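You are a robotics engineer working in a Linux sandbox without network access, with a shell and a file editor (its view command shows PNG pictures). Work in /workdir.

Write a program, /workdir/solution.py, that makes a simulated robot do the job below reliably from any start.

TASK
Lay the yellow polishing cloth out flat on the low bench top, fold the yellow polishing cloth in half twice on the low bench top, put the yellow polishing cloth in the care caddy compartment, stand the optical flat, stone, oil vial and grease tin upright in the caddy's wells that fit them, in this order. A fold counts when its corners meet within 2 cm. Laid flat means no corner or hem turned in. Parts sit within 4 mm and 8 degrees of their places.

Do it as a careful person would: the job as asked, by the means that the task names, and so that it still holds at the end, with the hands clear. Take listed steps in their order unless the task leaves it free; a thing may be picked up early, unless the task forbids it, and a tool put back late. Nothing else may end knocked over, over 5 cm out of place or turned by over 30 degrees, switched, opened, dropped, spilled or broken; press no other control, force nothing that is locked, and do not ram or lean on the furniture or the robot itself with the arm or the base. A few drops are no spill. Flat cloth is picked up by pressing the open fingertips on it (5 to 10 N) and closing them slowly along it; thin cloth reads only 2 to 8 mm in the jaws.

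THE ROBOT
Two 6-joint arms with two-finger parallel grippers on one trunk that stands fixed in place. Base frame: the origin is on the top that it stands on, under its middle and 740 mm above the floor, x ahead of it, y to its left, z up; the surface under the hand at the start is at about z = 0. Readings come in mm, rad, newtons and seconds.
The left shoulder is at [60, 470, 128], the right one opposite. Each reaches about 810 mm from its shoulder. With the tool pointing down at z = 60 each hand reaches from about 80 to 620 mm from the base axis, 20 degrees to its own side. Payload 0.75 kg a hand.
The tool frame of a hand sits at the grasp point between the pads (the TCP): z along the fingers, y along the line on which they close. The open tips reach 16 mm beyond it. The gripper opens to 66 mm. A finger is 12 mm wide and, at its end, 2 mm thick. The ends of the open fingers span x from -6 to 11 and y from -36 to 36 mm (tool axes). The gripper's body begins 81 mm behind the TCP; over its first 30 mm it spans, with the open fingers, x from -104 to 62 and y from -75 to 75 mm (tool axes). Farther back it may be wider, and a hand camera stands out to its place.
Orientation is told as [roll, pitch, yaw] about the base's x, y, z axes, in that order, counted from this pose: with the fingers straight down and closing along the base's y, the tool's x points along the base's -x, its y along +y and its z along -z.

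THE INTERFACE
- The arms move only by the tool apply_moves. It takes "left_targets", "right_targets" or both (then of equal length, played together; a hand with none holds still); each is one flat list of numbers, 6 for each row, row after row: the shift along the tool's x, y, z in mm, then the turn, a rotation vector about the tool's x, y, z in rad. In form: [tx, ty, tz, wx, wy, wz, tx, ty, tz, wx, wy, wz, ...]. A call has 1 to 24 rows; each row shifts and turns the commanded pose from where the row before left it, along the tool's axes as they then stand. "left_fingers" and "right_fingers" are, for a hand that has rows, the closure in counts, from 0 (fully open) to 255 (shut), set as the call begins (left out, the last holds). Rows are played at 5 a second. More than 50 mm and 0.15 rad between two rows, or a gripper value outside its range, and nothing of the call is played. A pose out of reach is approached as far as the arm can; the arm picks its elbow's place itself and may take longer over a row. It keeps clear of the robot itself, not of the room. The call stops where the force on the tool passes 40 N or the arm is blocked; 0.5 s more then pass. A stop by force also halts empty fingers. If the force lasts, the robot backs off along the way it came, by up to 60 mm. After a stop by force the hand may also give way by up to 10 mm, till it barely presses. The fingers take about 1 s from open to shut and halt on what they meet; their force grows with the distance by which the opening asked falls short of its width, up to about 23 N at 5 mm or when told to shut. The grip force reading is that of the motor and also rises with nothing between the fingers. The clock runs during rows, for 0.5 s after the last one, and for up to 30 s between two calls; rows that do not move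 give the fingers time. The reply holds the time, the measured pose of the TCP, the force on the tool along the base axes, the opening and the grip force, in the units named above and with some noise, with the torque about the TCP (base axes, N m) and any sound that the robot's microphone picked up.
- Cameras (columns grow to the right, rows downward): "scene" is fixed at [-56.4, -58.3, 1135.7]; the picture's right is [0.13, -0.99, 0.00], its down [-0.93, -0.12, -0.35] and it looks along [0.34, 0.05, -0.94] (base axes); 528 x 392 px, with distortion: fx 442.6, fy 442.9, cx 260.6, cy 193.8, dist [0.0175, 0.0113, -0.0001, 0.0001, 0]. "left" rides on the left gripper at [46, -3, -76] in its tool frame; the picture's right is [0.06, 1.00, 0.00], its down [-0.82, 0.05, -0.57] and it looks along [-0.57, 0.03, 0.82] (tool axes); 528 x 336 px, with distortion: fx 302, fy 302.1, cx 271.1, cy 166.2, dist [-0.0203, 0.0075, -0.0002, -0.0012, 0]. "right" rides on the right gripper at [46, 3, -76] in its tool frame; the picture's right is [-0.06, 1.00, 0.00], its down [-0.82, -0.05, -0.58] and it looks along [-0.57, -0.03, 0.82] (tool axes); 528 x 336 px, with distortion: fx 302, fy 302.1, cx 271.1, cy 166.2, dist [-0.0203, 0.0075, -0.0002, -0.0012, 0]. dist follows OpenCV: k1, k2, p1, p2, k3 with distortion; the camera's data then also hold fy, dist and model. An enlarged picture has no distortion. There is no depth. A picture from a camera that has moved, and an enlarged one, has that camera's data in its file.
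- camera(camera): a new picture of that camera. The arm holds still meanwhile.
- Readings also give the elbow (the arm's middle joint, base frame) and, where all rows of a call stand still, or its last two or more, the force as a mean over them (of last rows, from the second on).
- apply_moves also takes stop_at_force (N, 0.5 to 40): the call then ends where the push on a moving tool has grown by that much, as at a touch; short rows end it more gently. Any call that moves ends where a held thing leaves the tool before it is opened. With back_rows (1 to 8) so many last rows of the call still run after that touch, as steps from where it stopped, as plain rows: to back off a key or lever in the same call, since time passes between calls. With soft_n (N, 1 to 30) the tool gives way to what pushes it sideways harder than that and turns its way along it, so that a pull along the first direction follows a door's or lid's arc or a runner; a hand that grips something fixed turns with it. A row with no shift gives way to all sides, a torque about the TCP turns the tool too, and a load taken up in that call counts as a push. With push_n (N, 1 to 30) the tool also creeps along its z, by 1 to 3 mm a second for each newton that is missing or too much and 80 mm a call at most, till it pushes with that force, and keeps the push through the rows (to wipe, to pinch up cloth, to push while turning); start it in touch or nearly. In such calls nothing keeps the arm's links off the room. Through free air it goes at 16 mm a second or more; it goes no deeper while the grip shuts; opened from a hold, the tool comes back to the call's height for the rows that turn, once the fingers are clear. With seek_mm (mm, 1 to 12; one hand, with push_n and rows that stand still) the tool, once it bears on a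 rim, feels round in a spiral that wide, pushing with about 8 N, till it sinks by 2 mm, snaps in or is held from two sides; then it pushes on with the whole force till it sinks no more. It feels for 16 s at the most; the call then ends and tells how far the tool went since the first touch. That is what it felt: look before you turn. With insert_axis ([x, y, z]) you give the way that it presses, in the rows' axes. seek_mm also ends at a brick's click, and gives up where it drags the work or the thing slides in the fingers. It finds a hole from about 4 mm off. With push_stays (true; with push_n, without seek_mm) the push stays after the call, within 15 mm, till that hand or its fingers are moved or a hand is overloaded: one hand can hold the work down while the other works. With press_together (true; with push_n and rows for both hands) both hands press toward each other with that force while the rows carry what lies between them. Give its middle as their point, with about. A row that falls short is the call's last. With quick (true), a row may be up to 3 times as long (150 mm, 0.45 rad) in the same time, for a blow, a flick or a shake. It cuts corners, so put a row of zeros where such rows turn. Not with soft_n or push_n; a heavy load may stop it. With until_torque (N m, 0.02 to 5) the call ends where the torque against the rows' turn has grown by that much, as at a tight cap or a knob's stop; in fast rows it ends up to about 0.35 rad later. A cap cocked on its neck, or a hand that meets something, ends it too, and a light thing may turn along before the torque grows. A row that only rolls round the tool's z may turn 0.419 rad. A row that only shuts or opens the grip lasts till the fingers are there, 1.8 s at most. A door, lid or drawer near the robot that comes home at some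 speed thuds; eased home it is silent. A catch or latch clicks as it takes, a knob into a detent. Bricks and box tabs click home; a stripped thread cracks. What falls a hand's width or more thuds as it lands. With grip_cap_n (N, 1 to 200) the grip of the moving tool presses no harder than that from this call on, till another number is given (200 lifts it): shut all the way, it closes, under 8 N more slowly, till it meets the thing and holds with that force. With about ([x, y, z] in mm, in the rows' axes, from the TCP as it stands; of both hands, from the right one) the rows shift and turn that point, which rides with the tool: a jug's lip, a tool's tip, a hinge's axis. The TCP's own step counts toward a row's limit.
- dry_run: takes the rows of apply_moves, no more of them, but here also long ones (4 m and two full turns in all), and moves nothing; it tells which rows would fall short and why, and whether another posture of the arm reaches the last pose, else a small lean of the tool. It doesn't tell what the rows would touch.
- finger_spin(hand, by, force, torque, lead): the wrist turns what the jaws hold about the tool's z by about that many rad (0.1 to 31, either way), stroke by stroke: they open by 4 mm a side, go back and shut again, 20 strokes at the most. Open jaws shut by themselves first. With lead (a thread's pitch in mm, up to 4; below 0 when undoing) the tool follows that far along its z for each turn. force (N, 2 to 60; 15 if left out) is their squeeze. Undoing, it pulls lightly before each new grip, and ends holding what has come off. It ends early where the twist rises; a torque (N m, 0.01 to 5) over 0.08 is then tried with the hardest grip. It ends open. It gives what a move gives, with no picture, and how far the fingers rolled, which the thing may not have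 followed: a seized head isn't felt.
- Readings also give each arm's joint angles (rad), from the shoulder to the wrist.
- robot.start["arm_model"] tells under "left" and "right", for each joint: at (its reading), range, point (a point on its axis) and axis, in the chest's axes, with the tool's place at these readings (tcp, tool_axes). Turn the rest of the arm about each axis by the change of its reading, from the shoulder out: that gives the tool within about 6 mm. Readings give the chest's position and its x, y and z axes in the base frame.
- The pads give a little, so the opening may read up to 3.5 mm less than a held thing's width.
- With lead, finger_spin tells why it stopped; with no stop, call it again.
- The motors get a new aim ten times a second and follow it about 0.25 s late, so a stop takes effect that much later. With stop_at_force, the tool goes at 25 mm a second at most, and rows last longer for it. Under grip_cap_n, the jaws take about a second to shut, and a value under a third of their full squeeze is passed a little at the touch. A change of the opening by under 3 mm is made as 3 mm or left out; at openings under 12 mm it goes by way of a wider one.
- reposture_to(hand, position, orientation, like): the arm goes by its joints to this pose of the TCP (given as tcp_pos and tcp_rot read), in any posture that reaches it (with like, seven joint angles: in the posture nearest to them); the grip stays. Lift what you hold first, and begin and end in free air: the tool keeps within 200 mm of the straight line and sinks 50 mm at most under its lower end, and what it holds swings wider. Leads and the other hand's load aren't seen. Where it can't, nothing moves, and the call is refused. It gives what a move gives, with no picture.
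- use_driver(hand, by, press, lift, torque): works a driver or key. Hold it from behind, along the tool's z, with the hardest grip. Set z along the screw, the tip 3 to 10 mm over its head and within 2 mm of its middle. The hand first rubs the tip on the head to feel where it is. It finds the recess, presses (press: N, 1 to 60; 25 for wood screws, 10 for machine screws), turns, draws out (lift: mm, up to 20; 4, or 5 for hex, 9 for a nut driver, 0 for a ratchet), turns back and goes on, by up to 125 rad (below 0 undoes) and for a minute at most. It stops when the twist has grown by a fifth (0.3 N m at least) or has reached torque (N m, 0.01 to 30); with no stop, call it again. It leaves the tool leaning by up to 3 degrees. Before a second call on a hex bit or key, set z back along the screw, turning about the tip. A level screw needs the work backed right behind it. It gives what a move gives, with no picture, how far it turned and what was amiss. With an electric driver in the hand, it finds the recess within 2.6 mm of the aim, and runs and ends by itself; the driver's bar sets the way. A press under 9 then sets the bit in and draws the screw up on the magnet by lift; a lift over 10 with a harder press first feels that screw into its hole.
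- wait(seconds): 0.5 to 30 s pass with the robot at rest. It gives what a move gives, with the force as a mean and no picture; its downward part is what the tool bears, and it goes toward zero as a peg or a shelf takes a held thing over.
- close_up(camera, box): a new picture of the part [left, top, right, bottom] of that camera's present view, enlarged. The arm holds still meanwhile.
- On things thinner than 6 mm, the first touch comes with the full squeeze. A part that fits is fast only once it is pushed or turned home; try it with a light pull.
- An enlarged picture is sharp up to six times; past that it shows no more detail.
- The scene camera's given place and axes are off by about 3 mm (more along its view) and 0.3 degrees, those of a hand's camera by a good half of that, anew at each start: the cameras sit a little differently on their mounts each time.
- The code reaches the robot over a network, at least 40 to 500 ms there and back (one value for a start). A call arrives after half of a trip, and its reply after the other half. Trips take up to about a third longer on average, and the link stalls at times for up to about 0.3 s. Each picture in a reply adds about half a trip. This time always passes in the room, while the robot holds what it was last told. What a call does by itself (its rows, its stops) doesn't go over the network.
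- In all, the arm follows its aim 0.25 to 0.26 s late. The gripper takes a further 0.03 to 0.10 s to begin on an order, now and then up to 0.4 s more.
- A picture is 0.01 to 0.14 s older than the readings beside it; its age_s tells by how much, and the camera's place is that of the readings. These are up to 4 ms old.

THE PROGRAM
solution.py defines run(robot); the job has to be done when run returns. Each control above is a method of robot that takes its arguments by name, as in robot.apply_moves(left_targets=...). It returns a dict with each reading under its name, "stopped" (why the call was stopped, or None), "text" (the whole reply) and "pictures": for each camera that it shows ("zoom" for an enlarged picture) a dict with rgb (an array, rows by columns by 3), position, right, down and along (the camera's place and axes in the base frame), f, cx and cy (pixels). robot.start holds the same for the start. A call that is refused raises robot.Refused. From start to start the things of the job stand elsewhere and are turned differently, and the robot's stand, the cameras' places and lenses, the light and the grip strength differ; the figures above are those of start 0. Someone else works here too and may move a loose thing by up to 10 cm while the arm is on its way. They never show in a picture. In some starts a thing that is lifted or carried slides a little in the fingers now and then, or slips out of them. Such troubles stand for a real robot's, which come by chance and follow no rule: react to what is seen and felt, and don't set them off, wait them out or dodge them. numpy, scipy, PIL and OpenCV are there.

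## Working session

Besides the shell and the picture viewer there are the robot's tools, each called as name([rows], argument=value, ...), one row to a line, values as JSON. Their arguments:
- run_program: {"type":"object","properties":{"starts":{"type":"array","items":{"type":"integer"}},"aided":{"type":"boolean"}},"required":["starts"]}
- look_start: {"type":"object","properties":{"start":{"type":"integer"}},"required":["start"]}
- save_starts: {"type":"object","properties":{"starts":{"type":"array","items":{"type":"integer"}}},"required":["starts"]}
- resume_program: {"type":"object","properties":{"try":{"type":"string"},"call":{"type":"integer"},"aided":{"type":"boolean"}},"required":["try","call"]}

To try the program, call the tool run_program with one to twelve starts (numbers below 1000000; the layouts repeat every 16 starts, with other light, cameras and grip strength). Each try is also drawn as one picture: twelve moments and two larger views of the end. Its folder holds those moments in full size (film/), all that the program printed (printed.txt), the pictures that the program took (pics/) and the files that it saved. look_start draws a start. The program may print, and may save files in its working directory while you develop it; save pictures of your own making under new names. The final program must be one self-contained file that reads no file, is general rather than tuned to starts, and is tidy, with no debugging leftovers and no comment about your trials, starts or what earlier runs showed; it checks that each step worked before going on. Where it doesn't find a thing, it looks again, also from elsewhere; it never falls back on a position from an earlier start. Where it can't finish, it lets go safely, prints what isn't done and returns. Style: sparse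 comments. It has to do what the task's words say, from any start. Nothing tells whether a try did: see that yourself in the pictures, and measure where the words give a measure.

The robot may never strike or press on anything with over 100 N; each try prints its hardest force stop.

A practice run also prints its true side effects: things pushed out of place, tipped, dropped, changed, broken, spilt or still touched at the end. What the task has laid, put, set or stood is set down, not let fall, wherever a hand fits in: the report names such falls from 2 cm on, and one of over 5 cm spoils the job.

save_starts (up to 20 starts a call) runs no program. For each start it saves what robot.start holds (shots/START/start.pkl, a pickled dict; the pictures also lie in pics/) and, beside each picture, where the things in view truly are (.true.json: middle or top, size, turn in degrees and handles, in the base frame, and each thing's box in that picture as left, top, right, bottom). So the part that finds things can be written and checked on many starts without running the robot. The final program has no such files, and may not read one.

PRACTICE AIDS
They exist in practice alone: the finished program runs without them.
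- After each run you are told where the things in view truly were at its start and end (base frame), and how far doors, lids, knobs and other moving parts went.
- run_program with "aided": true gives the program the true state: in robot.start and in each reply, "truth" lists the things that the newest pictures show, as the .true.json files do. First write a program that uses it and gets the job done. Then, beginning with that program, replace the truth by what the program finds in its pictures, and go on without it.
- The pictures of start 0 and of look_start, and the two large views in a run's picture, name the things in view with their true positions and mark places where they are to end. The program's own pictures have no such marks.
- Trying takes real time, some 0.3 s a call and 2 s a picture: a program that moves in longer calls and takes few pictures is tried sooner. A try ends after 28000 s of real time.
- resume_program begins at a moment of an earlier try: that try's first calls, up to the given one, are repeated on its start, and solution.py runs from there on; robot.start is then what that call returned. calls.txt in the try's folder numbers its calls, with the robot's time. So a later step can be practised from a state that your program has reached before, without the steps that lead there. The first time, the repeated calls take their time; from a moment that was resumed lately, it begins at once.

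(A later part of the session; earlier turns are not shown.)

```bash
cd /workdir; cat src/00_base.py src/10_rig.py
```

```text
import copy
import itertools
import math

import cv2
import numpy as np
from scipy import ndimage, optimize
from scipy.spatial.transform import Rotation

HANDS = ("left", "right")
UP = np.array([0.0, 0.0, 1.0])
DOWN_AXES = np.diag([-1.0, 1.0, -1.0])
FULL_OPEN = 66.0
FINGER_END = np.array([2.5, 0.0, 16.0])


class Failed(Exception):
    pass


def other(hand):
    return HANDS[1 - HANDS.index(hand)]


# ---------------------------------------------------------------- geometry

def vec(*a):
    return np.array(a, float)


def norm(v):
    return float(np.linalg.norm(v))


def unit(v):
    return np.asarray(v, float) / max(norm(v), 1e-9)


def at(p, z):
    return vec(p[0], p[1], z)


def heading(a):
    return vec(math.cos(a), math.sin(a), 0.0)


def bearing(v):
    return math.atan2(v[1], v[0])


def wrap(a, period=2 * math.pi):
    return (a + period / 2) % period - period / 2


def turn(v):
    return cv2.Rodrigues(np.asarray(v, float))[0]


def turn_of(R):
    return Rotation.from_matrix(R).as_rotvec()


def pose(p, R):
    T = np.eye(4)
    T[:3, :3], T[:3, 3] = R, p
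    return T


def inv(T):
    return pose(-T[:3, :3].T @ T[:3, 3], T[:3, :3].T)


def apply(T, P):
    return np.asarray(P, float) @ T[:3, :3].T + T[:3, 3]


def shifted(T, d):
    return pose(T[:3, 3] + d, T[:3, :3])


def pointing_down(yaw=0.0, lean=(0.0, 0.0)):
    """Tool axes turned by yaw, the fingers then leaning toward the level vector lean (rad)."""
    return turn([lean[1], -lean[0], 0.0]) @ turn([0.0, 0.0, yaw]) @ DOWN_AXES


def between(A, B, s):
    w = turn_of(A[:3, :3].T @ B[:3, :3])
    return pose(A[:3, 3] + s * (B[:3, 3] - A[:3, 3]), A[:3, :3] @ turn(s * w))


# ---------------------------------------------------------------- cameras

class View:
    hidden, floor = None, -np.inf

    def __init__(self, pic):
        self.rgb = np.ascontiguousarray(pic["rgb"])
        self.h, self.w = self.rgb.shape[:2]
        self.K = np.array([[pic["f"], 0, pic["cx"]], [0, pic.get("fy", pic["f"]), pic["cy"]], [0, 0, 1.0]])
        if pic.get("dist") is not None:
            self.rgb = cv2.undistort(self.rgb, self.K, np.asarray(pic["dist"], float))
        u, _, v = np.linalg.svd(np.column_stack([pic["right"], pic["down"], pic["along"]]))
        self.T = pose(pic["position"], u @ v)

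    @property
    def eye(self):
        return self.T[:3, 3]

    def scale(self, P):
        """Pixels to the millimetre at this point."""
        return self.K[0, 0] / max((P - self.eye) @ self.T[:3, 2], 30.0)

    def shows(self, uv):
        inside = ((uv > 3) & (uv < [self.w - 4, self.h - 4])).all(1)
        if self.hidden is not None:
            inside[inside] = ~self.hidden[uv[inside, 1].astype(int), uv[inside, 0].astype(int)]
        return inside

    def project(self, P):
        c = (np.asarray(P, float) - self.eye) @ self.T[:3, :3]
        return (c / np.maximum(c[..., 2:], 1e-3) @ self.K.T)[..., :2]

    def rays(self, uv):
        uv = np.asarray(uv, float)
        return np.concatenate([uv, np.ones(uv.shape[:-1] + (1,))], -1) @ np.linalg.inv(self.K).T @ self.T[:3, :3].T

    def on_level(self, uv, z=0.0):
        d = self.rays(uv)
        return self.eye + d * ((z - self.eye[2]) / np.minimum(d[..., 2:], -1e-3))

    def homography(self, z=0.0):
        R = self.T[:3, :3].T
        return self.K @ np.column_stack([R[:, 0], R[:, 1], R @ (z * UP - self.eye)])


class Grid:
    """A top view: rows run along x, columns along y."""

    def __init__(self, lo, hi, cell=1.0):
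        self.lo, self.cell = np.array(lo[:2], float), cell
        self.shape = tuple(int(n) for n in np.ceil((np.array(hi[:2]) - self.lo) / cell))
        self.A = np.array([[0, cell, self.lo[0]], [cell, 0, self.lo[1]], [0, 0, 1.0]])

    def to_world(self, cr):
        return np.asarray(cr, float)[..., ::-1] * self.cell + self.lo

    def to_cell(self, P):
        return ((np.asarray(P, float)[..., :2] - self.lo) / self.cell)[..., ::-1]

    def points(self):
        return self.to_world(np.stack(np.meshgrid(np.arange(self.shape[1]), np.arange(self.shape[0])), -1))

    def warp(self, view, image, z=0.0):
        return cv2.warpPerspective(image, view.homography(z) @ self.A, self.shape[::-1],
                                   flags=cv2.INTER_LINEAR | cv2.WARP_INVERSE_MAP)

    def sample(self, image, P, outside=0.0):
        cr = self.to_cell(P)
        return ndimage.map_coordinates(image, [cr[..., 1], cr[..., 0]], order=1, cval=outside, output=float)

    def fill(self, polygon, image=None):
        image = np.zeros(self.shape, np.uint8) if image is None else image
        return cv2.fillPoly(image, [np.round(self.to_cell(polygon) * 8).astype(np.int32)], 1, shift=3)


def disc(radius):
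    n = 2 * int(round(radius)) + 1
    return cv2.getStructuringElement(cv2.MORPH_ELLIPSE, (n, n))


class Speckles:
    """The bench top's grain as the scene camera sees it; a hand camera finds its place on it."""

    def __init__(self, views, grid):
        self.grid = grid
        self.map, self.known = np.zeros(grid.shape, np.float32), np.zeros(grid.shape, bool)
        for view in views:
            grain, ok = self.grain(view, grid, view.rgb)
            self.map[ok] = grain[ok]
            self.known |= ok

    @staticmethod
    def grain(view, grid, rgb):
        top = grid.warp(view, rgb).astype(np.float32)
        grey = top.mean(2) + 1
        if not (grey > 5).any():
            return np.zeros(grid.shape, np.float32), np.zeros(grid.shape, bool)
        ok = (grey > 0.55 * np.percentile(grey[grey > 5], 85)) & (np.ptp(top, axis=2) < 0.3 * grey)
        d = np.dstack([grid.points() - view.eye[:2], np.full(grid.shape, -view.eye[2])])
        ok &= (d @ view.T[:3, 2] > 10) & ((d * d).sum(2) < 2.2 * view.eye[2] * view.K[0, 0])
        ok = cv2.erode(ok.astype(np.uint8), np.ones((13, 13), np.uint8)) > 0
        level = np.log(grey)
        fine = cv2.GaussianBlur(level, (0, 0), 0.9) - cv2.GaussianBlur(level, (0, 0), 2.5)
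        return np.clip(fine, -0.06, 0.06) * ok, ok

    def matches(self, view, reach, half=18):
        """Rows of (x, y as the view places a patch; x, y where it lies on the map)."""
        c = self.grid.to_cell(view.on_level([view.w / 2, view.h / 4]))[::-1].round().astype(int)
        lo, hi = np.maximum(c - 260, 0), np.minimum(c + 260, self.grid.shape)
        if (hi - lo).min() < 2 * (half + reach) + 2:
            return np.zeros((0, 4))
        part = np.s_[lo[0]:hi[0], lo[1]:hi[1]]
        grid = Grid(self.grid.lo + lo, self.grid.lo + hi - 0.5)
        grain, ok = self.grain(view, grid, cv2.GaussianBlur(view.rgb, (0, 0), 0.8))
        ground, span = self.map[part], half + reach
        cover = cv2.blur((ok & self.known[part]).astype(np.float32), (2 * half, 2 * half))
        found = []
        for r, c in np.argwhere(cover[span:-span:12, span:-span:12] > 0.6) * 12 + span:
            s = cv2.matchTemplate(ground[r - span:r + span, c - span:c + span],
                                  grain[r - half:r + half, c - half:c + half], cv2.TM_CCOEFF_NORMED)
            _, best, _, (j, i) = cv2.minMaxLoc(s)
            if best > 0.45 and 0 < i < 2 * reach and 0 < j < 2 * reach:
                peak = lambda a, b: 0.5 * (a - b) / (a - 2 * best + b - 1e-9)
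                move = vec(j - reach + peak(s[i, j - 1], s[i, j + 1]), i - reach + peak(s[i - 1, j], s[i + 1, j]))
                found.append([*grid.to_world([c, r]), *grid.to_world(move + [c, r])])
        return np.array(found).reshape(-1, 4)


# ---------------------------------------------------------------- arms

class Arm:
    """Kinematics, and a fitted model of where the hand truly is when it reads a pose."""
    JOINTS = [0, 1, 3, 4, 5, 6]
    SPREAD = np.r_[0.01, 0.01, 0.01, 0.04, 0.04, 0.04, [3.0] * 3, [0.005] * 3, [1.5] * 3, [0.004] * 3]

    def __init__(self, model, chest):
        pick = lambda key: np.array([model[key][j] for j in self.JOINTS], float)
        q, points = pick("at"), pick("point") + chest
        self.limits, self.side, self.shoulder = pick("range"), pick("axis")[0][2], points[1]
        upper = points[2] - self.shoulder
        self.upper, self.fore = norm(upper), norm(points[4] - points[2])
        self.hand = norm(model["tcp"] + chest - points[4])
        self.crook = math.atan2(upper @ heading(self.side * q[0]), upper[2]) - q[1]
        self.fit, self.doubt = np.zeros(len(self.SPREAD)), np.eye(len(self.SPREAD))

    def inverse(self, T):
        """Joint angles (elbow up, wrist bent down), and their axes and places."""
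        wrist = T[:3, 3] - self.hand * T[:3, 2]
        w = wrist - self.shoulder
        d = np.clip(norm(w), 60.0, self.upper + self.fore - 0.01)
        swing = bearing(w)
        lift = math.atan2(math.hypot(w[0], w[1]), w[2])
        lift -= math.acos((self.upper ** 2 + d * d - self.fore ** 2) / (2 * self.upper * d))
        bend = math.pi - math.acos((self.upper ** 2 + self.fore ** 2 - d * d) / (2 * self.upper * self.fore))
        F = turn([0, 0, swing]) @ turn([0, lift + bend, 0])
        M = F.T @ T[:3, :3]
        roll, twist = math.atan2(M[1, 2], M[0, 2]), math.atan2(M[2, 1], -M[2, 0])
        pitch = math.acos(max(-1.0, min(1.0, M[2, 2])))
        q = vec(self.side * swing, lift - self.crook, bend + self.crook, self.side * roll, pitch, self.side * twist)
        axes = np.array([UP, F[:, 1], F[:, 1], F[:, 2], F @ heading(roll + math.pi / 2), T[:3, 2]])
        return q, axes, np.array([self.shoulder, self.shoulder, wrist - self.fore * F[:, 2], wrist, wrist, wrist])

    def margin(self, T):
        """How far (rad) a pose is from joint ends, a stretched elbow, a straight wrist and the trunk."""
        q = self.inverse(T)[0]
        ends = min(np.min(q - self.limits[:, 0]), np.min(self.limits[:, 1] - q))
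        inward = -np.sign(self.shoulder[1]) * self.side * q[0]
        return float(min(ends - 0.05, q[2] - self.crook - 0.35, q[4] - 0.2, 2.0 - abs(q[3]), 3 * (1.15 + inward), 3 * (1.28 - inward)))

    def sensitivity(self, T):
        _, axes, points = self.inverse(T)
        p, R, E, O = T[:3, 3], T[:3, :3], np.eye(3), np.zeros((3, 3))
        return np.block([[np.cross(axes, p - points).T, E, np.cross(E, p).T, R, O], [axes.T, O, E, O, R]]) * self.SPREAD

    def true(self, T, sign=1.0):
        e = sign * self.sensitivity(T) @ self.fit
        return pose(T[:3, 3] + e[:3], turn(e[3:]) @ T[:3, :3])

    def read(self, T):
        guess = self.true(T, -1.0)
        return guess @ inv(self.true(guess)) @ T

    def learn(self, T, error, spread):
        J = self.sensitivity(T)
        S = J @ self.doubt @ J.T + spread + np.diag([0.5 ** 2] * 3 + [0.002 ** 2] * 3)
        miss = error - J @ self.fit
        if miss @ np.linalg.solve(S, miss) > 60:
            return False
        gain = self.doubt @ J.T @ np.linalg.inv(S)
        self.fit, self.doubt = self.fit + gain @ miss, self.doubt - gain @ J @ self.doubt
        return True

    def uncertainty(self, T):
        J = self.sensitivity(T)[:3]
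        return math.sqrt(np.trace(J @ self.doubt @ J.T))


# ---------------------------------------------------------------- motion and looking

FELL_SHORT = "fell short"


class Rig:
    def __init__(self, robot):
        self.robot = robot
        self.state = dict(robot.start)
        chest = np.array(self.state["chest position"], float)
        self.arm = {h: Arm(robot.start["arm_model"][h], chest) for h in HANDS}
        self.white, self.scene_scale = None, 1.0
        self.scene = self.picture("scene")
        self.speckles = None
        self.mount_error = {h: np.zeros(3) for h in HANDS}

    def call(self, name, **args):
        reply = getattr(self.robot, name)(**args)
        self.state.update({k: v for k, v in reply.items() if k != "pictures"})
        return reply

    def reading(self, hand):
        R = Rotation.from_euler("xyz", self.state[hand + "_tcp_rot"]).as_matrix() @ DOWN_AXES
        return pose(self.state[hand + "_tcp_pos"], R)

    def where(self, hand):
        return self.arm[hand].true(self.reading(hand))

    def width(self, hand):
        return self.state[hand + "_grip_width"]

    def force(self, hand):
        return np.array(self.state[hand + "_wrist_force"], float)

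    def picture(self, camera):
        view = View(self.call("camera", camera=camera)["pictures"][camera])
        view.white = self.white if camera == "scene" and self.white is not None else white_of(view)
        view.T[2, 3] /= self.scene_scale if camera == "scene" else 1.0
        return view

    def close_up(self, box):
        view = View(self.call("close_up", camera="scene", box=[int(round(b)) for b in box])["pictures"]["zoom"])
        view.white = self.scene.white
        view.T[2, 3] /= self.scene_scale
        return view

    def zoom(self, points):
        """A close-up of the scene camera that holds these points."""
        uv = self.scene.project(points)
        size = vec(self.scene.w, self.scene.h)
        half = size / 2 * np.clip((np.ptp(uv, axis=0) / size).max() + 0.01, 1 / 6, 1.0)
        mid = np.clip((uv.min(0) + uv.max(0)) / 2, half, size - half)
        return self.close_up([*(mid - half), *(mid + half)])

    def tiles(self, lo, hi, span=330.0):
        """Close-ups that cover this part of the bench, each about span mm wide."""
        size = vec(self.scene.w, self.scene.h)
        uv = self.scene.project(np.dstack([Grid(lo, np.add(hi, 20), 20).points()] * 2)[..., :3] * [1, 1, 0]).reshape(-1, 2)
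        uv = uv[((uv > 0) & (uv < size)).all(1)]
        mid = at(np.add(lo, hi) / 2, 0)
        box = size * np.clip(span * self.scene.K[0, 0] / norm(mid - self.scene.eye) / size[0], 1 / 6, 1.0)
        counts = np.maximum(1, np.ceil((np.ptp(uv, axis=0) - 0.1 * box) / (0.9 * box))).astype(int)
        slack = np.minimum(np.ptp(uv, axis=0) - box, 0) / 2
        starts = [np.linspace(uv[:, k].min() + slack[k], uv[:, k].max() - box[k] - slack[k], counts[k]) for k in (0, 1)]
        views = []
        for corner in ((u, v) for v in starts[1] for u in starts[0]):
            corner = np.clip(corner, 0, size - box)
            if ((uv > corner + 0.08 * box) & (uv < corner + 0.92 * box)).all(1).any():
                views.append(self.close_up([*corner, *(corner + box)]))
        return views

    def sight_fingers(self, hand):
        """Finds how the hand's camera truly sits, from where it sees the fingers' edges."""
        view = self.picture(hand)
        view.T = inv(self.reading(hand)) @ view.T
        P, D, half = [], [], self.width(hand) / 2 + 0.65
        for s in (-1, 1):
            rim = np.array([[14.1, half + 14.1, -14], [7.8, half + 2.1, 16], [7.8, half, 16],
                            [-2.1, half, 16], [-9.6, half + 1.2, -14]]) * [1, s, 1]
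            for a, b in (rim[0:2], rim[2:4], rim[3:5]):
                marks = np.linspace(0.12, 0.88, 12)
                P += [a + (b - a) * t for t in marks]
                D += [s * unit(b - a)] * len(marks)
        P, D = np.array(P), np.array(D)
        x, share = fit_edges([view], lambda x, _: (P + x, D, np.tile(np.eye(3), (len(P), 1, 1))),
                             [0, 0, 0], [2, 2, 2], (5, 3, 1.5, 1), darker=True)
        if share > 0.7:
            self.mount_error[hand] = x
        return share > 0.7

    def look(self, hand, learn=True):
        """A picture of the hand's camera, placed where it truly is."""
        view = self.picture(hand)
        T, arm = self.reading(hand), self.arm[hand]
        view.mount = shifted(inv(T) @ view.T, -self.mount_error[hand])
        view.T = view.mount
        view.hidden = fingers_in(view, self.width(hand))
        view.T = arm.true(T) @ view.mount
        view.fixed = bool(learn) and self.speckles is not None and self.locate(view, T, arm)
        view.T = arm.true(T) @ view.mount
        return view

    def locate(self, view, T, arm):
        x = arm.sensitivity(T) @ arm.fit
        for reach in (32, 8, 3) if arm.uncertainty(T) > 2.5 else (10, 3):
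            m = self.speckles.matches(view, reach)
            if len(m) >= 12 and reach > 8:
                agree = cv2.estimateAffine2D(m[:, :2].copy(), m[:, 2:].copy(), ransacReprojThreshold=2.0)[1]
                m = m[agree.ravel() > 0]
            if len(m) < 12:
                return False
            uv = view.project(np.c_[m[:, :2], np.zeros(len(m))])

            def misses(x):
                view.T = pose(T[:3, 3] + x[:3], turn(x[3:]) @ T[:3, :3]) @ view.mount
                return np.r_[((view.on_level(uv)[:, :2] - m[:, 2:]) / 0.4).ravel(), x[:3] / 15, x[3:] / 0.1]

            fit = optimize.least_squares(misses, x, loss="soft_l1", x_scale=[1, 1, 1, 0.01, 0.01, 0.01])
            x = fit.x
            misses(x)
        return len(m) >= 25 and arm.learn(T, x, 2 * np.linalg.inv(fit.jac.T @ fit.jac))

    def play(self, paths, fingers=None, **options):
        """Plays equally long lists of poses, one row each; returns why it stopped, if it did."""
        rows = {}
        for hand, path in paths.items():
            last, rows[hand] = self.reading(hand), []
            for T in path:
                if T is not None and self.arm[hand].margin(T) < -0.15:
                    raise Failed("the %s hand cannot reach %s" % (hand, T[:3, 3].round()))
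                T = last if T is None else self.arm[hand].read(T)
                D = inv(last) @ T
                rows[hand].append([*D[:3, 3], *turn_of(D[:3, :3])])
                last = T
        for i in range(0, len(next(iter(rows.values()))), 24):
            args = {h + "_targets": [round(float(x), 5) for r in rows[h][i:i + 24] for x in r] for h in rows}
            for hand, opening in (fingers or {}).items():
                args[hand + "_fingers"] = int(np.clip(round(255 * (1 - opening / FULL_OPEN)), 0, 255))
            stopped = self.call("apply_moves", **args, **options)["stopped"]
            if stopped:
                return stopped
            for hand, path in paths.items():
                T = path[min(i + 23, len(path) - 1)]
                if T is not None and not options and norm(T[:3, 3] - self.where(hand)[:3, 3]) > 35:
                    return FELL_SHORT
        return None

    def follow(self, ways, step=40.0, twist=0.13, fingers=None, **options):
        """Moves through way points (equally many for each hand) at up to step mm a row."""
        last = {h: self.where(h) for h in ways}
        paths = {h: [] for h in ways}
        for goals in zip(*ways.values()):
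            goals = dict(zip(ways, goals))
            gaps = [inv(last[h]) @ goals[h] for h in ways]
            n = max(1, *(math.ceil(max(norm(D[:3, 3]) / step, norm(turn_of(D[:3, :3])) / twist)) for D in gaps))
            for h in ways:
                paths[h] += [between(last[h], goals[h], (i + 1) / n) for i in range(n)]
            last = goals
        return self.play(paths, fingers, **options)

    def lower(self, goals, heights, up=UP, **options):
        """Comes down on the goals in stages, aiming anew each time, as the joints lag."""
        for z in heights:
            stopped = self.follow({h: [shifted(T, z * up)] for h, T in goals.items()}, 13.0, **options)
            if stopped:
                return stopped
        return None

    def grip(self, openings, rows=5, **options):
        return self.play({h: [None] * rows for h in openings}, openings, **options)

    def press(self, paths, force, fingers=None):
        """Plays rows while the fingertips bear straight down on the bench; leaning hands take turns."""
        if all(self.where(h)[2, 2] < -0.99 for h in paths):
            return self.play(paths, fingers, push_n=force)
        for h, path in paths.items():
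            self.play({h: path}, fingers and {h: fingers[h]}, push_n=force, insert_axis=(-self.where(h)[2, :3]).tolist())

    def swing(self, hand, A, B, count=12):
        """Way points from A to B that turn about the shoulder and keep the wrist within its range."""
        arm = self.arm[hand]
        c = at(arm.shoulder, 0)
        spin = lambda angle: pose(c - turn([0, 0, angle]) @ c, turn([0, 0, angle]))
        ends = []
        for T in (A, B):
            angle = bearing(T[:3, 3] - arm.hand * T[:3, 2] - c)
            roll = arm.side * arm.inverse(T)[0][5]
            ends.append((angle, roll, spin(-angle) @ T @ pose(0, turn([0, 0, -roll]))))
        (a, r, A0), (b, s, B0) = ends
        return [spin(a + (b - a) * t) @ between(A0, B0, t) @ pose(0, turn([0, 0, r + (s - r) * t]))
                for t in np.linspace(0, 1, count + 1)[1:]]

    def within_reach(self, hand, T):
        """The pose, drawn toward the shoulder if it lies too far out, and forward if too near the trunk."""
        arm = self.arm[hand]
        forward = heading(np.sign(arm.shoulder[1]) * (math.pi / 2 - 1.29))
        T = shifted(T, forward * max(0.0, (arm.shoulder + arm.hand * T[:3, 2] - T[:3, 3]) @ forward))
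        w = T[:3, 3] - arm.hand * T[:3, 2] - arm.shoulder
        most = (arm.upper + arm.fore) * math.cos(0.19)
        if norm(w) <= most:
            return T
        flat = math.hypot(w[0], w[1])
        return shifted(T, at(w, 0) * (math.sqrt(max(most ** 2 - w[2] ** 2, 1.0)) / flat - 1))

    def eased(self, hand, T):
        """The pose brought within reach, and leaning no more than the wrist allows there."""
        lean = np.cross(T[:3, 2], -UP)
        options = [self.within_reach(hand, pose(T[:3, 3], turn(s * lean) @ T[:3, :3])) for s in np.linspace(0, 1, 6)]
        return next((B for B in options if self.arm[hand].margin(B) > 0), options[0])

    def route(self, goals, height):
        """Way points up to the height, across, and down to the goals; two hands keep a gap while they turn."""
        ends = [{h: self.where(h) for h in HANDS}, {**{h: self.where(h) for h in HANDS}, **goals}]
        ways = {}
        for hand, B in goals.items():
            high = []
            for end in ends:
                gap = at(end[hand][:3, 3] - end[other(hand)][:3, 3], 0)
                aside = unit(gap) * np.clip((300 - norm(gap)) / 2, 0, 70) * (len(goals) > 1)
                high.append(shifted(end[hand], aside + UP * max(0.0, height - end[hand][2, 3])))
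            A = ends[0][hand]
            far = norm((B - A)[:2, 3]) + 300 * norm(turn_of(A[:3, :3].T @ B[:3, :3])) > 15
            way = [shifted(A, UP * (high[0] - A)[2, 3]), high[0]] + self.swing(hand, *high, count=6) if far else [A] * 8
            way.append(shifted(B, UP * (way[-1] - B)[2, 3] * far))
            ways[hand] = [self.eased(hand, T) if far else T for T in way] + [B]
        return ways

    def detour(self, hand, way):
        """Goes by the joints to the end of a way that the wrist cannot follow."""
        arm = self.arm[hand]
        try:
            self.follow({hand: way[:1]})
        except Failed:
            pass
        T = arm.read(way[-2] if arm.margin(way[-2]) > 0 else way[-1])
        try:
            return self.call("reposture_to", hand=hand, position=T[:3, 3].tolist(), like=np.insert(arm.inverse(T)[0], 2, 0).tolist(),
                             orientation=Rotation.from_matrix(T[:3, :3] @ DOWN_AXES).as_euler("xyz").tolist())["stopped"]
        except self.robot.Refused:
            raise Failed("the %s hand finds no way to its place" % hand) from None

    def travel(self, goals, height=150.0, step=44.0, fingers=None):
        for _ in range(3):
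            ways = self.route(goals, height)
            try:
                stopped = (self.follow({h: way[:-2] for h, way in ways.items()}, step, fingers=fingers)
                           or self.follow({h: way[-2:] for h, way in ways.items()}, step))
            except Failed as e:
                log("detour", e)
                stopped = any([self.detour(h, way) for h, way in ways.items()]) or self.follow(
                    {h: way[-1:] for h, way in ways.items()}, step, fingers=fingers)
            if not stopped and all(norm(B[:3, 3] - self.where(h)[:3, 3]) < 25 for h, B in goals.items()):
                return
            log("travel", stopped, {h: (B[:3, 3], self.where(h)[:3, 3]) for h, B in goals.items()})
            height += 30
        raise Failed("a hand did not get to its place")

    def park(self, *hands):
        goals = {}
        for hand in hands or HANDS:
            arm = self.arm[hand]
            out = -1.05 * arm.side
            goals[hand] = pose(at(arm.shoulder + 290 * heading(out), 250), pointing_down(out))
        goals = {h: T for h, T in goals.items() if norm(T[:3, 3] - self.where(h)[:3, 3]) > 30}
        if goals:
            self.travel(goals, 200.0)


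def fingers_in(view, opening):
    """Where the fingers hide the view of a hand's camera, which is placed in the tool's frame."""
    hidden = np.zeros((view.h, view.w), np.uint8)
    for s in (-1, 1):
        finger = [[x + np.sign(x) * 0.24 * d, s * (opening / 2 + t * (2.5 + 0.42 * d)), FINGER_END[2] - d]
                  for d in (0, 68) for x in (-2.5, 8.0) for t in (0, 1)]
        cv2.fillConvexPoly(hidden, cv2.convexHull(view.project(finger).round().astype(np.int32)), 1)
    return cv2.dilate(hidden, disc(4)) > 0


def tip_pose(tip, R):
    return pose(tip - R @ FINGER_END, R)


def tip_of(T):
    return apply(T, FINGER_END)


def leaning(yaw, lean):
    """Tool axes whose closing line stays level while the fingers lean toward the yaw."""
    return pointing_down(yaw, heading(yaw)[:2] * lean)


def stretch_to(arm, tip, R, most=575.0):
    """The pose with its fingertips at tip, leaning as far as the arm's reach demands."""
    forward = heading(np.sign(arm.shoulder[1]) * (math.pi / 2 - 1.23))
    for _ in range(70):
        T = tip_pose(tip, R)
        w = T[:3, 3] - arm.hand * T[:3, 2] - arm.shoulder
        if w @ forward < 0:
            way = -forward
        elif norm(w) > most or (w[2] > 250 and arm.inverse(T)[0][4] > 2.0):
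            way = unit(at(w, 0))
        else:
            break
        R = turn(np.cross(way, UP) * 0.025) @ R
    return T
```

```bash
cd /workdir; sed -n 1,420p src/40_cloth.py
```

```text
# ---------------------------------------------------------------- the cloth

SIDE = 313.0
PINCH = 48.0
INSET = 14.0
FOLD_X = 234.0
HANG = vec(340, 0, 580)
LAY = [(-25, 335), (-25, 282), (95, 238), (245, 75), (325, 22), (317, 4)]
DRAW = [(60, 350), (0, 300), (90, 262), (220, 200), (320, 100), (395, 14)]
# The second fold swings one end of the strip about its middle: bearing and rise in degrees, and slack.
ROLL = [(10, 6, 2), (25, 10, 5), (45, 13, 8), (67, 15, 8), (90, 18, 8), (105, 22, 7), (120, 27, 5), (135, 31, 3),
        (150, 32, 1), (163, 31, 0), (170, 22, 0), (176, 12, 0), (180, 0, 0)]


def sides_of(corners):
    return np.linalg.norm(corners - np.roll(corners, -1, 0), axis=1)


class Hold:
    """A place on a hem: u runs along the hem toward the other hold, v into the cloth."""

    def __init__(self, place, u, inside, skip=0.0):
        self.u, self.v = u, vec(-u[1], u[0]) * inside
        self.place = place + skip * u

    def spot(self, outline, slant, margin):
        """Where to pinch a ridge that runs at this angle to the hem, with both fingers on the cloth."""
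        c, s, half = abs(math.cos(slant)), abs(math.sin(slant)), PINCH / 2
        margin += 16 * s * c
        first = (self.place + self.u * (margin + max(INSET, half * s + 6 * c + 3))
                 + self.v * (margin + max(INSET, half * c + 6 * s + 3)))
        across = heading(bearing(self.u) + slant + math.pi / 2)[:2]
        for along, inward in sorted(itertools.product(range(0, 50, 4), (0, 3, 6)), key=lambda d: d[0] + 3 * d[1]):
            spot = first + along * self.u + inward * self.v
            if outline.covers(spot + np.outer((-1, 0, 1), across * (half + 2))).all():
                return spot
        return None


class Cloth:
    def __init__(self, bench):
        self.bench, self.rig = bench, bench.rig
        self.outline, self.random = None, np.random.default_rng(0)
        taken = (bench.heights() > 0) & (MAP.points()[..., 0] > 150) & (MAP.points()[..., 1] > 60)
        taken &= MAP.fill(apply(bench.caddy, level(rectangle((0, 0), CADDY_HALF + 5)))) == 0
        self.limit = float(np.clip(MAP.points()[taken][:, 1].min(initial=230), 85, 230))
        self.y, self.margin, self.way, self.drawn = min(self.limit - 195, -45), 0.0, 1, 0

    def look(self, z=2.0):
        rough = Outline(self.bench.overview())
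        if rough.area < 5000:
            raise Failed("the cloth is not to be seen")
        self.outline = Outline(self.rig.zoom(np.vstack([level(rough.points + d, h) for d in (-35, 35) for h in (0, 10)])), z)
        return self.outline

    def pinch(self, goals, opening=PINCH, push=7, heights=(20, 8)):
        rig = self.rig
        rig.travel({h: shifted(T, 50 * UP) for h, T in goals.items()}, 140, fingers={h: opening for h in goals})
        # Pressing makes the soft arm creep away from its shoulder.
        rig.lower({h: shifted(T, 2.5 * unit(at(rig.arm[h].shoulder - T[:3, 3], 0))) for h, T in goals.items()}, heights)
        rig.press({h: [None] * 7 for h in goals}, push)
        rig.press({h: [None] * 6 for h in goals}, push, {h: 0 for h in goals})
        log("  pinch", [(h, tip_of(rig.where(h)) - tip_of(T), rig.width(h)) for h, T in goals.items()])
        self.ease_off(goals)
        self.margin = 0.0 if self.holds(goals) else (self.margin + 4) % 16
        return self.holds(goals)

    def ease_off(self, hands):
        """Lifts the hands off the bench, into which they are still aimed after a push."""
        rig = self.rig
        for _ in range(2):
            if min(tip_of(rig.where(h))[2] for h in hands) < 8:
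                rig.follow({h: [self.nudged(h, 26 * UP)] for h in hands}, 13)

    def nudged(self, hand, by):
        T = self.rig.where(hand)
        return stretch_to(self.rig.arm[hand], tip_of(T) + by, T[:3, :3], 588)

    def holds(self, hands):
        return all(self.rig.width(h) > 0.7 for h in hands)

    def let_go(self, hands, opening=36, away=(0, 0, 0)):
        self.rig.grip({h: opening for h in hands}, 3)
        self.rig.follow({h: [self.nudged(h, z * UP + np.multiply(away, z / 70)) for z in (25, 70)] for h in hands}, 20)

    def put_down(self, hands):
        """Lowers whatever the hands still hold onto the free bench, and lets go."""
        rig = self.rig
        holding = [h for h in hands if self.holds([h])]
        for h in hands:
            if h not in holding:
                rig.grip({h: 36}, 2)
                rig.follow({h: [self.nudged(h, vec(0, 40 * np.sign(rig.arm[h].shoulder[1]), 60))]}, 25)
                rig.park(h)
        if len(holding) == 1 and tip_of(rig.where(holding[0]))[2] > 100:
            self.trail(holding[0])
        elif holding:
            floor = ndimage.maximum_filter(self.bench.heights(), 41)
            tips = {h: tip_of(rig.where(h)) for h in holding}
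            rig.follow({h: [self.nudged(h, UP * min(0, MAP.sample(floor, [p])[0] + 25 - p[2]))] for h, p in tips.items()}, 25)
            self.let_go(holding)

    def hanging(self, hand, tip):
        arm = self.rig.arm[hand]
        return stretch_to(arm, tip, pointing_down(bearing(tip - arm.shoulder)))

    def trail(self, hand):
        """Lays the cloth that hangs from one hand on the middle of the bench."""
        rig = self.rig
        z = max(tip_of(rig.where(hand))[2], 300)
        rig.follow({hand: [self.nudged(hand, 40 * UP)]}, 25)
        rig.travel({hand: self.hanging(hand, vec(450, self.y, min(z, 420)))}, min(z, 420), 30)
        rig.follow({hand: [self.hanging(hand, vec(x, self.y, z)) for x, z in ((390, 200), (280, 30))]}, 25)
        self.let_go([hand])

    # ------------------------------------------------------------ bringing the corners out

    def lift_way(self, hand, T):
        """Poses that lift the cloth clear of the bench and let it hang over the middle."""
        arm, start = self.rig.arm[hand], tip_of(T)
        twist, out = wrap(bearing(-T[:3, 0]) - bearing(start - arm.shoulder)), at(start - arm.shoulder, 0)
        top = at(arm.shoulder + unit(out) * np.clip(norm(out), 330, 540), 520)
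        stations = np.array([[*at(start, 40), twist], [*at(start, 200), 0.6 * twist], [*top, 0], [*HANG, 0]])
        marks = [a + (b - a) * s for a, b in zip(stations, stations[1:]) for s in (0, 0.25, 0.5, 0.75)] + [stations[-1]]
        return [stretch_to(arm, m[:3], pointing_down(bearing(m[:3] - arm.shoulder) + m[3])) for m in marks]

    def lift(self, tips):
        """Hangs the cloth from one hand, taking it near a tip of its outline."""
        heights, options = self.bench.heights(), []
        for tip in tips:
            spot = self.outline.hold_near(tip["at"], tip["inward"], PINCH + 32 + self.margin)
            worth = tip["own"] - tip["angle"] + 1.5 * self.random.random()
            for hand, off, flip, lean in itertools.product(HANDS, (-0.6, 0, 0.6), (0, math.pi), np.arange(-0.6, 0.61, 0.2)):
                arm, T = self.rig.arm[hand], tip_pose(at(spot, 0), leaning(bearing(tip["inward"]) + off + flip, lean))
                comfort = ease(arm, [T, shifted(T, 50 * UP)])
                if comfort > 0 and clearance(heights, T, PINCH) > 8:
                    options.append((worth + 4 * comfort - abs(lean) - 0.4 * abs(off) - 0.15 * abs(arm.inverse(T)[0][5]), hand, T))
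        for _, hand, T in sorted(options, key=lambda option: -option[0])[:30]:
            way = self.lift_way(hand, T)
            if ease(self.rig.arm[hand], way) > 0:
                log(" lift", hand, tip_of(T))
                if self.pinch({hand: T}) and not self.rig.follow({hand: way}, 30) and self.holds([hand]):
                    return hand
                return self.put_down([hand])
        raise Failed("the cloth is out of reach")

    def catch(self, hand):
        """Takes the hanging cloth's lowest tip, which is one of its corners."""
        rig, inward = self.rig, -np.sign(self.rig.arm[hand].shoulder[1])
        near, rays = at(HANG, 270), []
        for place, yaw, back in ((70, 78, 190), (118, 112, 160), (70, 78, 190)):
            T = tip_pose(near - back * heading(inward * math.radians(place)), leaning(inward * math.radians(yaw), 1.0))
            T = stretch_to(rig.arm[hand], tip_of(T), T[:3, :3], 590)
            rig.travel({hand: T}, 100, fingers={hand: FULL_OPEN})
            view = rig.look(hand, learn=False)
            seen = low_rays(view, near)
            dbg_low(view, seen)
            rays += [seen] if seen else []
            near = at(near, np.clip(seen[0][1][2], 160, 380) if seen else 380)
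            if len(rays) == 2:
                break
        else:
            return False
        tips = [(p[2] + 2 * miss, p - UP * miss / 2) for p, miss in itertools.starmap(crossing, itertools.product(*rays))
                if miss < 50 and norm((p - HANG)[:2]) < 150]
        log("  catch", [crossing(*r) for r in itertools.product(*rays)])
        if not tips:
            return False
        tip = min(tips, key=lambda t: t[0])[1]
        for yaw in inward * np.radians((105, 95, 115, 85, 125)):
            way = [tip_pose(tip + 17 * UP + s * heading(yaw), leaning(yaw, 1.45)) for s in (-100, -60, -30, 20)]
            if ease(rig.arm[hand], way) > 0:
                for T, step in zip(way, (30, 20, 16, 16)):
                    rig.follow({hand: [T]}, step)
                dbg_low(rig.look(hand, learn=False), [(0, tip)])
                rig.grip({hand: 0}, 6)
                log("  caught", rig.width(hand), tip_of(rig.where(hand)) - tip)
                return self.holds([hand])
        return False

    def draw_out(self):
        """Lays the cloth, which hangs between the hands, on the bench with its flaps trailing."""
        rig = self.rig
        gap = norm(tip_of(rig.where("left")) - tip_of(rig.where("right"))) + 30
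        y, ways, self.way = min(self.y, self.limit - 55 - gap / 2), {}, -self.way
        for hand, side in zip(HANDS, (1, -1)):
            arm, now = rig.arm[hand], rig.where(hand)
            way = [stretch_to(arm, vec(360 + self.way * (s - 230), y + side * gap / 2, z), pointing_down(-side * 1.2))
                   for s, z in DRAW]
            ways[hand] = [rig.within_reach(hand, between(now, way[0], s)) for s in (0.25, 0.5, 0.75)] + way
        log("  draw", self.way, gap, y, [round(ease(rig.arm[h], ways[h]), 2) for h in HANDS])
        if rig.follow(ways, 22):
            return self.put_down(HANDS)
        self.let_go(HANDS)

    def hand_over(self, giver):
        rig, taker, ways = self.rig, other(giver), {}
        for hand in HANDS:
            arm = rig.arm[hand]
            goal = self.hanging(hand, HANG + (0, 95 * np.sign(arm.shoulder[1]), -30))
            ways[hand] = [rig.within_reach(hand, between(rig.where(hand), goal, s)) for s in np.linspace(0.2, 1, 5)]
        rig.follow(ways, 25)
        rig.grip({giver: FULL_OPEN}, 4)
        rig.follow({giver: [ways[giver][-1] @ pose(-90 * UP, np.eye(3))], taker: [ways[taker][-1]]}, 25)
        return taker

    def shake_out(self, tips):
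        """Hangs the cloth up, and gets hold of two places on it that lie far apart."""
        rig, hand = self.rig, self.lift(tips)
        needed = 315
        for twist in (0.0, 0.6, -0.6, 0.0, 0.5) if hand else ():
            T = self.hanging(hand, HANG)
            rig.follow({hand: [stretch_to(rig.arm[hand], HANG, turn(twist * UP) @ T[:3, :3])]}, 20, 0.08)
            rig.grip({hand: 0}, 4)
            if not self.holds([hand]):
                break
            if self.catch(other(hand)):
                if norm(tip_of(rig.where("left")) - tip_of(rig.where("right"))) > needed:
                    return self.draw_out()
                log("  hand over")
                hand, needed = self.hand_over(hand), needed - 45
        if hand:
            self.put_down(HANDS)

    # ------------------------------------------------------------ two hands

    def hauls(self, grips, stations, slants=None):
        """Poses of both hands through stations (x, y, z, bearing from right to left, gap), from where they pinch."""
        tips = [tip_of(grips[h]) for h in HANDS]
        first = vec(*(tips[0] + tips[1])[:2] / 2, 30, bearing(tips[0] - tips[1]), norm(tips[0] - tips[1]))
        stations = [first + (0, 0, 60, 0, 0)] + [vec(*s) for s in stations]
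        marks = [(first, 0.0)] + [(a + (b - a) * s, min(1.0, max(0.0, k - 1 + s)))
                                  for k, (a, b) in enumerate(zip([first] + stations, stations)) for s in (0.25, 0.5, 0.75, 1.0)]
        ways = {}
        for hand, side in zip(HANDS, (0.5, -0.5)):
            T, slant = grips[hand], (slants or {}).get(hand, 0.0)
            yaw, lean = bearing(-T[:3, 0]), math.asin(T[2, 0] * -1)
            ways[hand] = [stretch_to(self.rig.arm[hand], m[:3] + side * m[4] * heading(m[3]),
                                     leaning(yaw + m[3] - first[3] + slant * s, lean * (1 - s))) for m, s in marks]
        return ways

    def spread_plan(self, holds, span):
        """Pinches at two holds, and the way on which the cloth is lifted, stretched and drawn out on the bench."""
        heights, best = self.bench.heights(), (-np.inf,)
        for pair in (holds, holds[::-1]):
            line = bearing(pair[0].place - pair[1].place)
            swing = wrap(math.pi / 2 - line)
            if abs(swing) > 2.0:
                continue
            options = []
            for hand, hold in zip(HANDS, pair):
                arm, found = self.rig.arm[hand], {0: [], math.pi: []}
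                spots = {s: hold.spot(self.outline, s, self.margin) for s in np.radians((0, 30, -30, 60, -60, 90))}
                for slant, flip, lean in itertools.product(spots, found, np.arange(-0.7, 0.71, 0.175)):
                    if spots[slant] is None:
                        continue
                    T = tip_pose(at(spots[slant], 0), leaning(bearing(hold.u) + slant + flip, lean))
                    comfort = ease(arm, [T, shifted(T, 50 * UP)])
                    if comfort > 0 and clearance(heights, T, PINCH) > 8:
                        found[flip].append((4 * comfort - 0.6 * abs(lean) - 0.7 * abs(slant) - 0.08 * abs(arm.inverse(T)[0][5]),
                                            T, (spots[slant] - hold.place) @ hold.u, slant, lean))
                options.append([o for some in found.values() for o in sorted(some, key=lambda option: -option[0])[:7]])
            pairs = sorted(itertools.product(*options), key=lambda p: -p[0][0] - p[1][0])
            for left, right in [p for p in pairs if hands_apart(p[0][1], p[1][1]) > 14][:60]:
                score = left[0] + right[0] - 0.15 * abs(swing)
                if score <= best[0]:
                    break
                grips = {"left": left[1], "right": right[1]}
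                now = tip_of(left[1]) - tip_of(right[1])
                end = bearing(now) + wrap(math.pi / 2 - bearing(now))
                slants = {h: wrap(bearing(now * s) - bearing(hold.u)) for h, hold, s in zip(HANDS, pair, (-1, 1))}
                gap = max(span - left[2] - right[2], norm(now) - 10)
                way = -np.sign(np.cross(at(pair[0].u, 0), at(pair[0].v, 0))[2])
                x = 350 - 205 * way
                ways = self.hauls(grips, [(x + 90 * way, self.y, 240, end, max(norm(now), min(gap, norm(now) + 50)))]
                                  + [(x + s * way, self.y, z, end, gap) for s, z in LAY], slants)
                if (all(ease(self.rig.arm[h], ways[h]) > 0 for h in HANDS)
                        and min(map(hands_apart, *ways.values())) > 10):
                    best = (score, grips, ways, way)
                    self.info = (np.degrees([left[3], right[3]]), np.array([left[4], right[4]]), way, np.degrees(swing).round())
        return best[1:]

    def slackened(self, ways, reached):
        """The hands' ways, drawn together if the taut cloth has held them back."""
        gaps = [tip_of(A) - tip_of(B) for A, B in zip(*ways.values())]
        gap = norm(tip_of(self.rig.where("left")) - tip_of(self.rig.where("right")))
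        log("   gap", round(norm(gaps[reached])), round(gap))
        if norm(gaps[reached]) < gap + 18:
            return ways
        return {h: [shifted(T, side * unit(d) * min(0.0, gap - norm(d))) for T, d in zip(ways[h], gaps)]
                for h, side in zip(HANDS, (0.5, -0.5))}

    def spread(self, grips, ways, way):
        rig = self.rig
        if not self.pinch(grips):
            return self.put_down(HANDS)
        for first, last in ((1, 9), (9, 13), (13, -4)):
            stopped = rig.follow({h: w[first:last] for h, w in ways.items()}, 25)
            ways = self.slackened(ways, last - 1)
            if stopped and last < 0 or not self.holds(HANDS):
                return self.put_down(HANDS)
        st(rig, "down")
        rig.follow({h: w[-1:] for h, w in ways.items()}, 8)
        rig.play({h: [None] * 4 for h in HANDS}, push_n=6)
        stroke = {h: [self.nudged(h, (s * way, 0, 0)) for s in (0, 0, 3, 7, 12, 18, 24, 30)] for h in HANDS}
        rig.play(stroke, {h: 58 for h in HANDS}, push_n=6)
        self.ease_off(HANDS)
        self.let_go(HANDS, 58)
        self.drawn = way

    def smooth(self, corners, way):
        """Strokes the hem that was held outward with the shut fingertips, to draw out the pinches' ridge."""
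        rig, order = self.rig, corners[np.argsort(way * corners[:, 0])]
        lead, out = order[2:][np.argsort(-order[2:, 1])], at(unit(order[2:].sum(0) - order[:2].sum(0)), 0)
        u = unit(at(lead[1] - lead[0], 0))
        goals = {h: shifted(stretch_to(rig.arm[h], at(p, 0) + 30 * s * u + 28 * out, leaning(bearing(s * u), 0)), -40 * out)
                 for h, p, s in zip(HANDS, lead, (1, -1))}
        rig.travel({h: shifted(T, 40 * UP) for h, T in goals.items()}, 130, fingers={h: 0 for h in HANDS})
        rig.lower(goals, (18, 7))
        rig.play({h: [None] * 5 for h in HANDS}, push_n=7)
        rig.follow({h: [self.nudged(h, 40 * out)] for h in HANDS}, 8, push_n=7)
        self.ease_off(HANDS)
        self.let_go(HANDS, 0)

    def spreads(self, tips):
        """Pairs of holds on one hem, with the hem's length between them, the most promising first."""
        def hold(tip, way):
            hem = tip["hems"][way]
            return Hold(tip["at"], unit(hem[:70][-1] - hem[0]), way)

        options = []
        for a, way in itertools.product(tips, (1, -1)):
            hem, start = a["hems"][way], hold(a, way)
            length, back = norm(hem[-1] - hem[0]), unit(hem[-70:][0] - hem[-1])
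            if length > 190:
                ends = [b for b in tips if norm(b["at"] - hem[-1]) < 25 and norm(b["at"] - a["at"]) > SIDE - 25]
                end = Hold(ends[0]["at"], back, -way) if ends else Hold(hem[-1], back, -way, 8.0)
                worth = length / 100 + 2 * a["own"] + sum(0.5 + 2 * b["own"] for b in ends[:1])
                options.append((worth, [start, end], SIDE if ends else norm(end.place - start.place)))
            for b in tips:
                gap = b["at"] - a["at"]
                if way > 0 and min(a["own"], b["own"]) > 0.5 and 140 < norm(gap) < SIDE + 12:
                    end = hold(b, -1)
                    facing = min(start.u @ unit(gap), -end.u @ unit(gap))
                    if facing > 0.2:
                        options.append((norm(gap) / 200 + facing + 2 * (a["own"] + b["own"]), [start, end], SIDE))
        options = [(worth + 0.4 * self.random.random(), *rest) for worth, *rest in options]
        return sorted((o for o in options if o[0] > 4.2 - 2.5 * self.outline.area / SIDE ** 2), key=lambda option: -option[0])

    def step(self):
        tips = self.outline.tips()
        for worth, holds, span in self.spreads(tips)[:5]:
            plan = self.spread_plan(holds, span)
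            log(" pair", round(worth, 1), holds[0].place, holds[1].place, round(span), bool(plan))
            if plan:
                log("  plan", self.info, self.margin)
                return self.spread(*plan)
        self.shake_out(tips)

    # ------------------------------------------------------------ folding

    def halve(self, corners, way, end, spare):
        """Lifts the cloth by a ridge across it and lays it down double, the lower layer longer by twice spare."""
        rig, order = self.rig, corners[np.argsort(corners[:, 0])]
        near, far = (level(pair[np.argsort(-pair[:, 1])]) for pair in (order[:2], order[2:]))
        ends = (near + far) / 2 - way * np.outer(spare, unit((far - near).sum(0)))
        u = unit(ends[1] - ends[0])
        grips = {h: tip_pose(p + s * INSET * u, leaning(bearing(-s * u), 0)) for h, p, s in zip(HANDS, ends, (1, -1))}
        gap, leg = norm(ends[1] - ends[0]) - 2 * INSET, SIDE / 2 + max(0.0, *spare)
        stations = [(way * (end - ends[:, 0].mean()), leg + 14), (leg + 19, leg + 14), (leg + 19, leg - 6), (50, 40), (0, 13)]
        ways = self.hauls(grips, [(end - way * back, self.y, z, math.pi / 2, gap) for back, z in stations])
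        if (not self.pinch(grips) or rig.follow({h: w[1:13] for h, w in ways.items()}, 16) or st(rig, "hung")
                or rig.follow({h: w[13:] for h, w in ways.items()}, 16) or not self.holds(HANDS)):
            return self.put_down(HANDS)
        st(rig, "laid")
        return True

    def turn_over(self, corners, corner):
        """Doubles the cloth so that this corner lies upside down and sticks out."""
        way = np.sign(corner[0] - corners[:, 0].mean())
        if self.halve(corners, way, 335 + 95 * way, (38.0, 38.0)):
            self.let_go(HANDS, away=(12 * way, 0, 0))

    def comb(self, corner, inward, flap, tilt=0.06):
        """Holds the cloth down with one finger while the other skims outward over a corner that is turned up."""
        rig, d, options = self.rig, at(inward, 0), []
        start = at(corner, 0) + (2 * flap + 10) * d
        for hand, flip, lean in itertools.product(HANDS, (1, -1), np.arange(-0.6, 0.61, 0.15)):
            T = tip_pose(start, turn(tilt * np.cross(UP, d)) @ leaning(bearing(d) + flip * math.pi / 2, lean))
            comfort = ease(rig.arm[hand], [T, shifted(T, 50 * UP), shifted(T, -40 * d)])
            if comfort > 0 and clearance(self.bench.heights(), T, FULL_OPEN) > 8:
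                options.append((4 * comfort - abs(lean) - 0.1 * abs(rig.arm[hand].inverse(T)[0][5]), hand, T))
        if not options:
            return
        _, hand, T = max(options, key=lambda option: option[0])
        rig.travel({hand: shifted(T, 50 * UP)}, 130, fingers={hand: 6})
        rig.lower({hand: T}, (20, 7))
        rig.press({hand: [None] * 5}, 4)
        rig.press({hand: [self.nudged(hand, -s * d) for s in (12, 20, 26, 31, 35, 35)]}, 4, {hand: FULL_OPEN})
        self.ease_off([hand])

    def arc(self, shift=1.0):
        """Poses that swing the strip's right end about its middle and onto its left end."""
        mid, way = vec(FOLD_X, self.y + shift, 12), []
        for a, rise, slack in ROLL:
            a, rise = math.radians(a) - math.pi / 2, math.radians(rise)
            tip = mid + (SIDE / 2 - INSET + shift - slack) * (math.cos(rise) * heading(a) + math.sin(rise) * UP)
            way.append(stretch_to(self.rig.arm["right"], tip, leaning(a, 0)))
        return way

    def roll(self, way):
        rig = self.rig
        if rig.follow({"right": way}, 15):
            return self.put_down(["right"])
        rig.follow({"right": way[-1:]}, 10)
        st(rig, "rolled")
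        self.let_go(["right"], 26, away=(-45, 0, 0))
```

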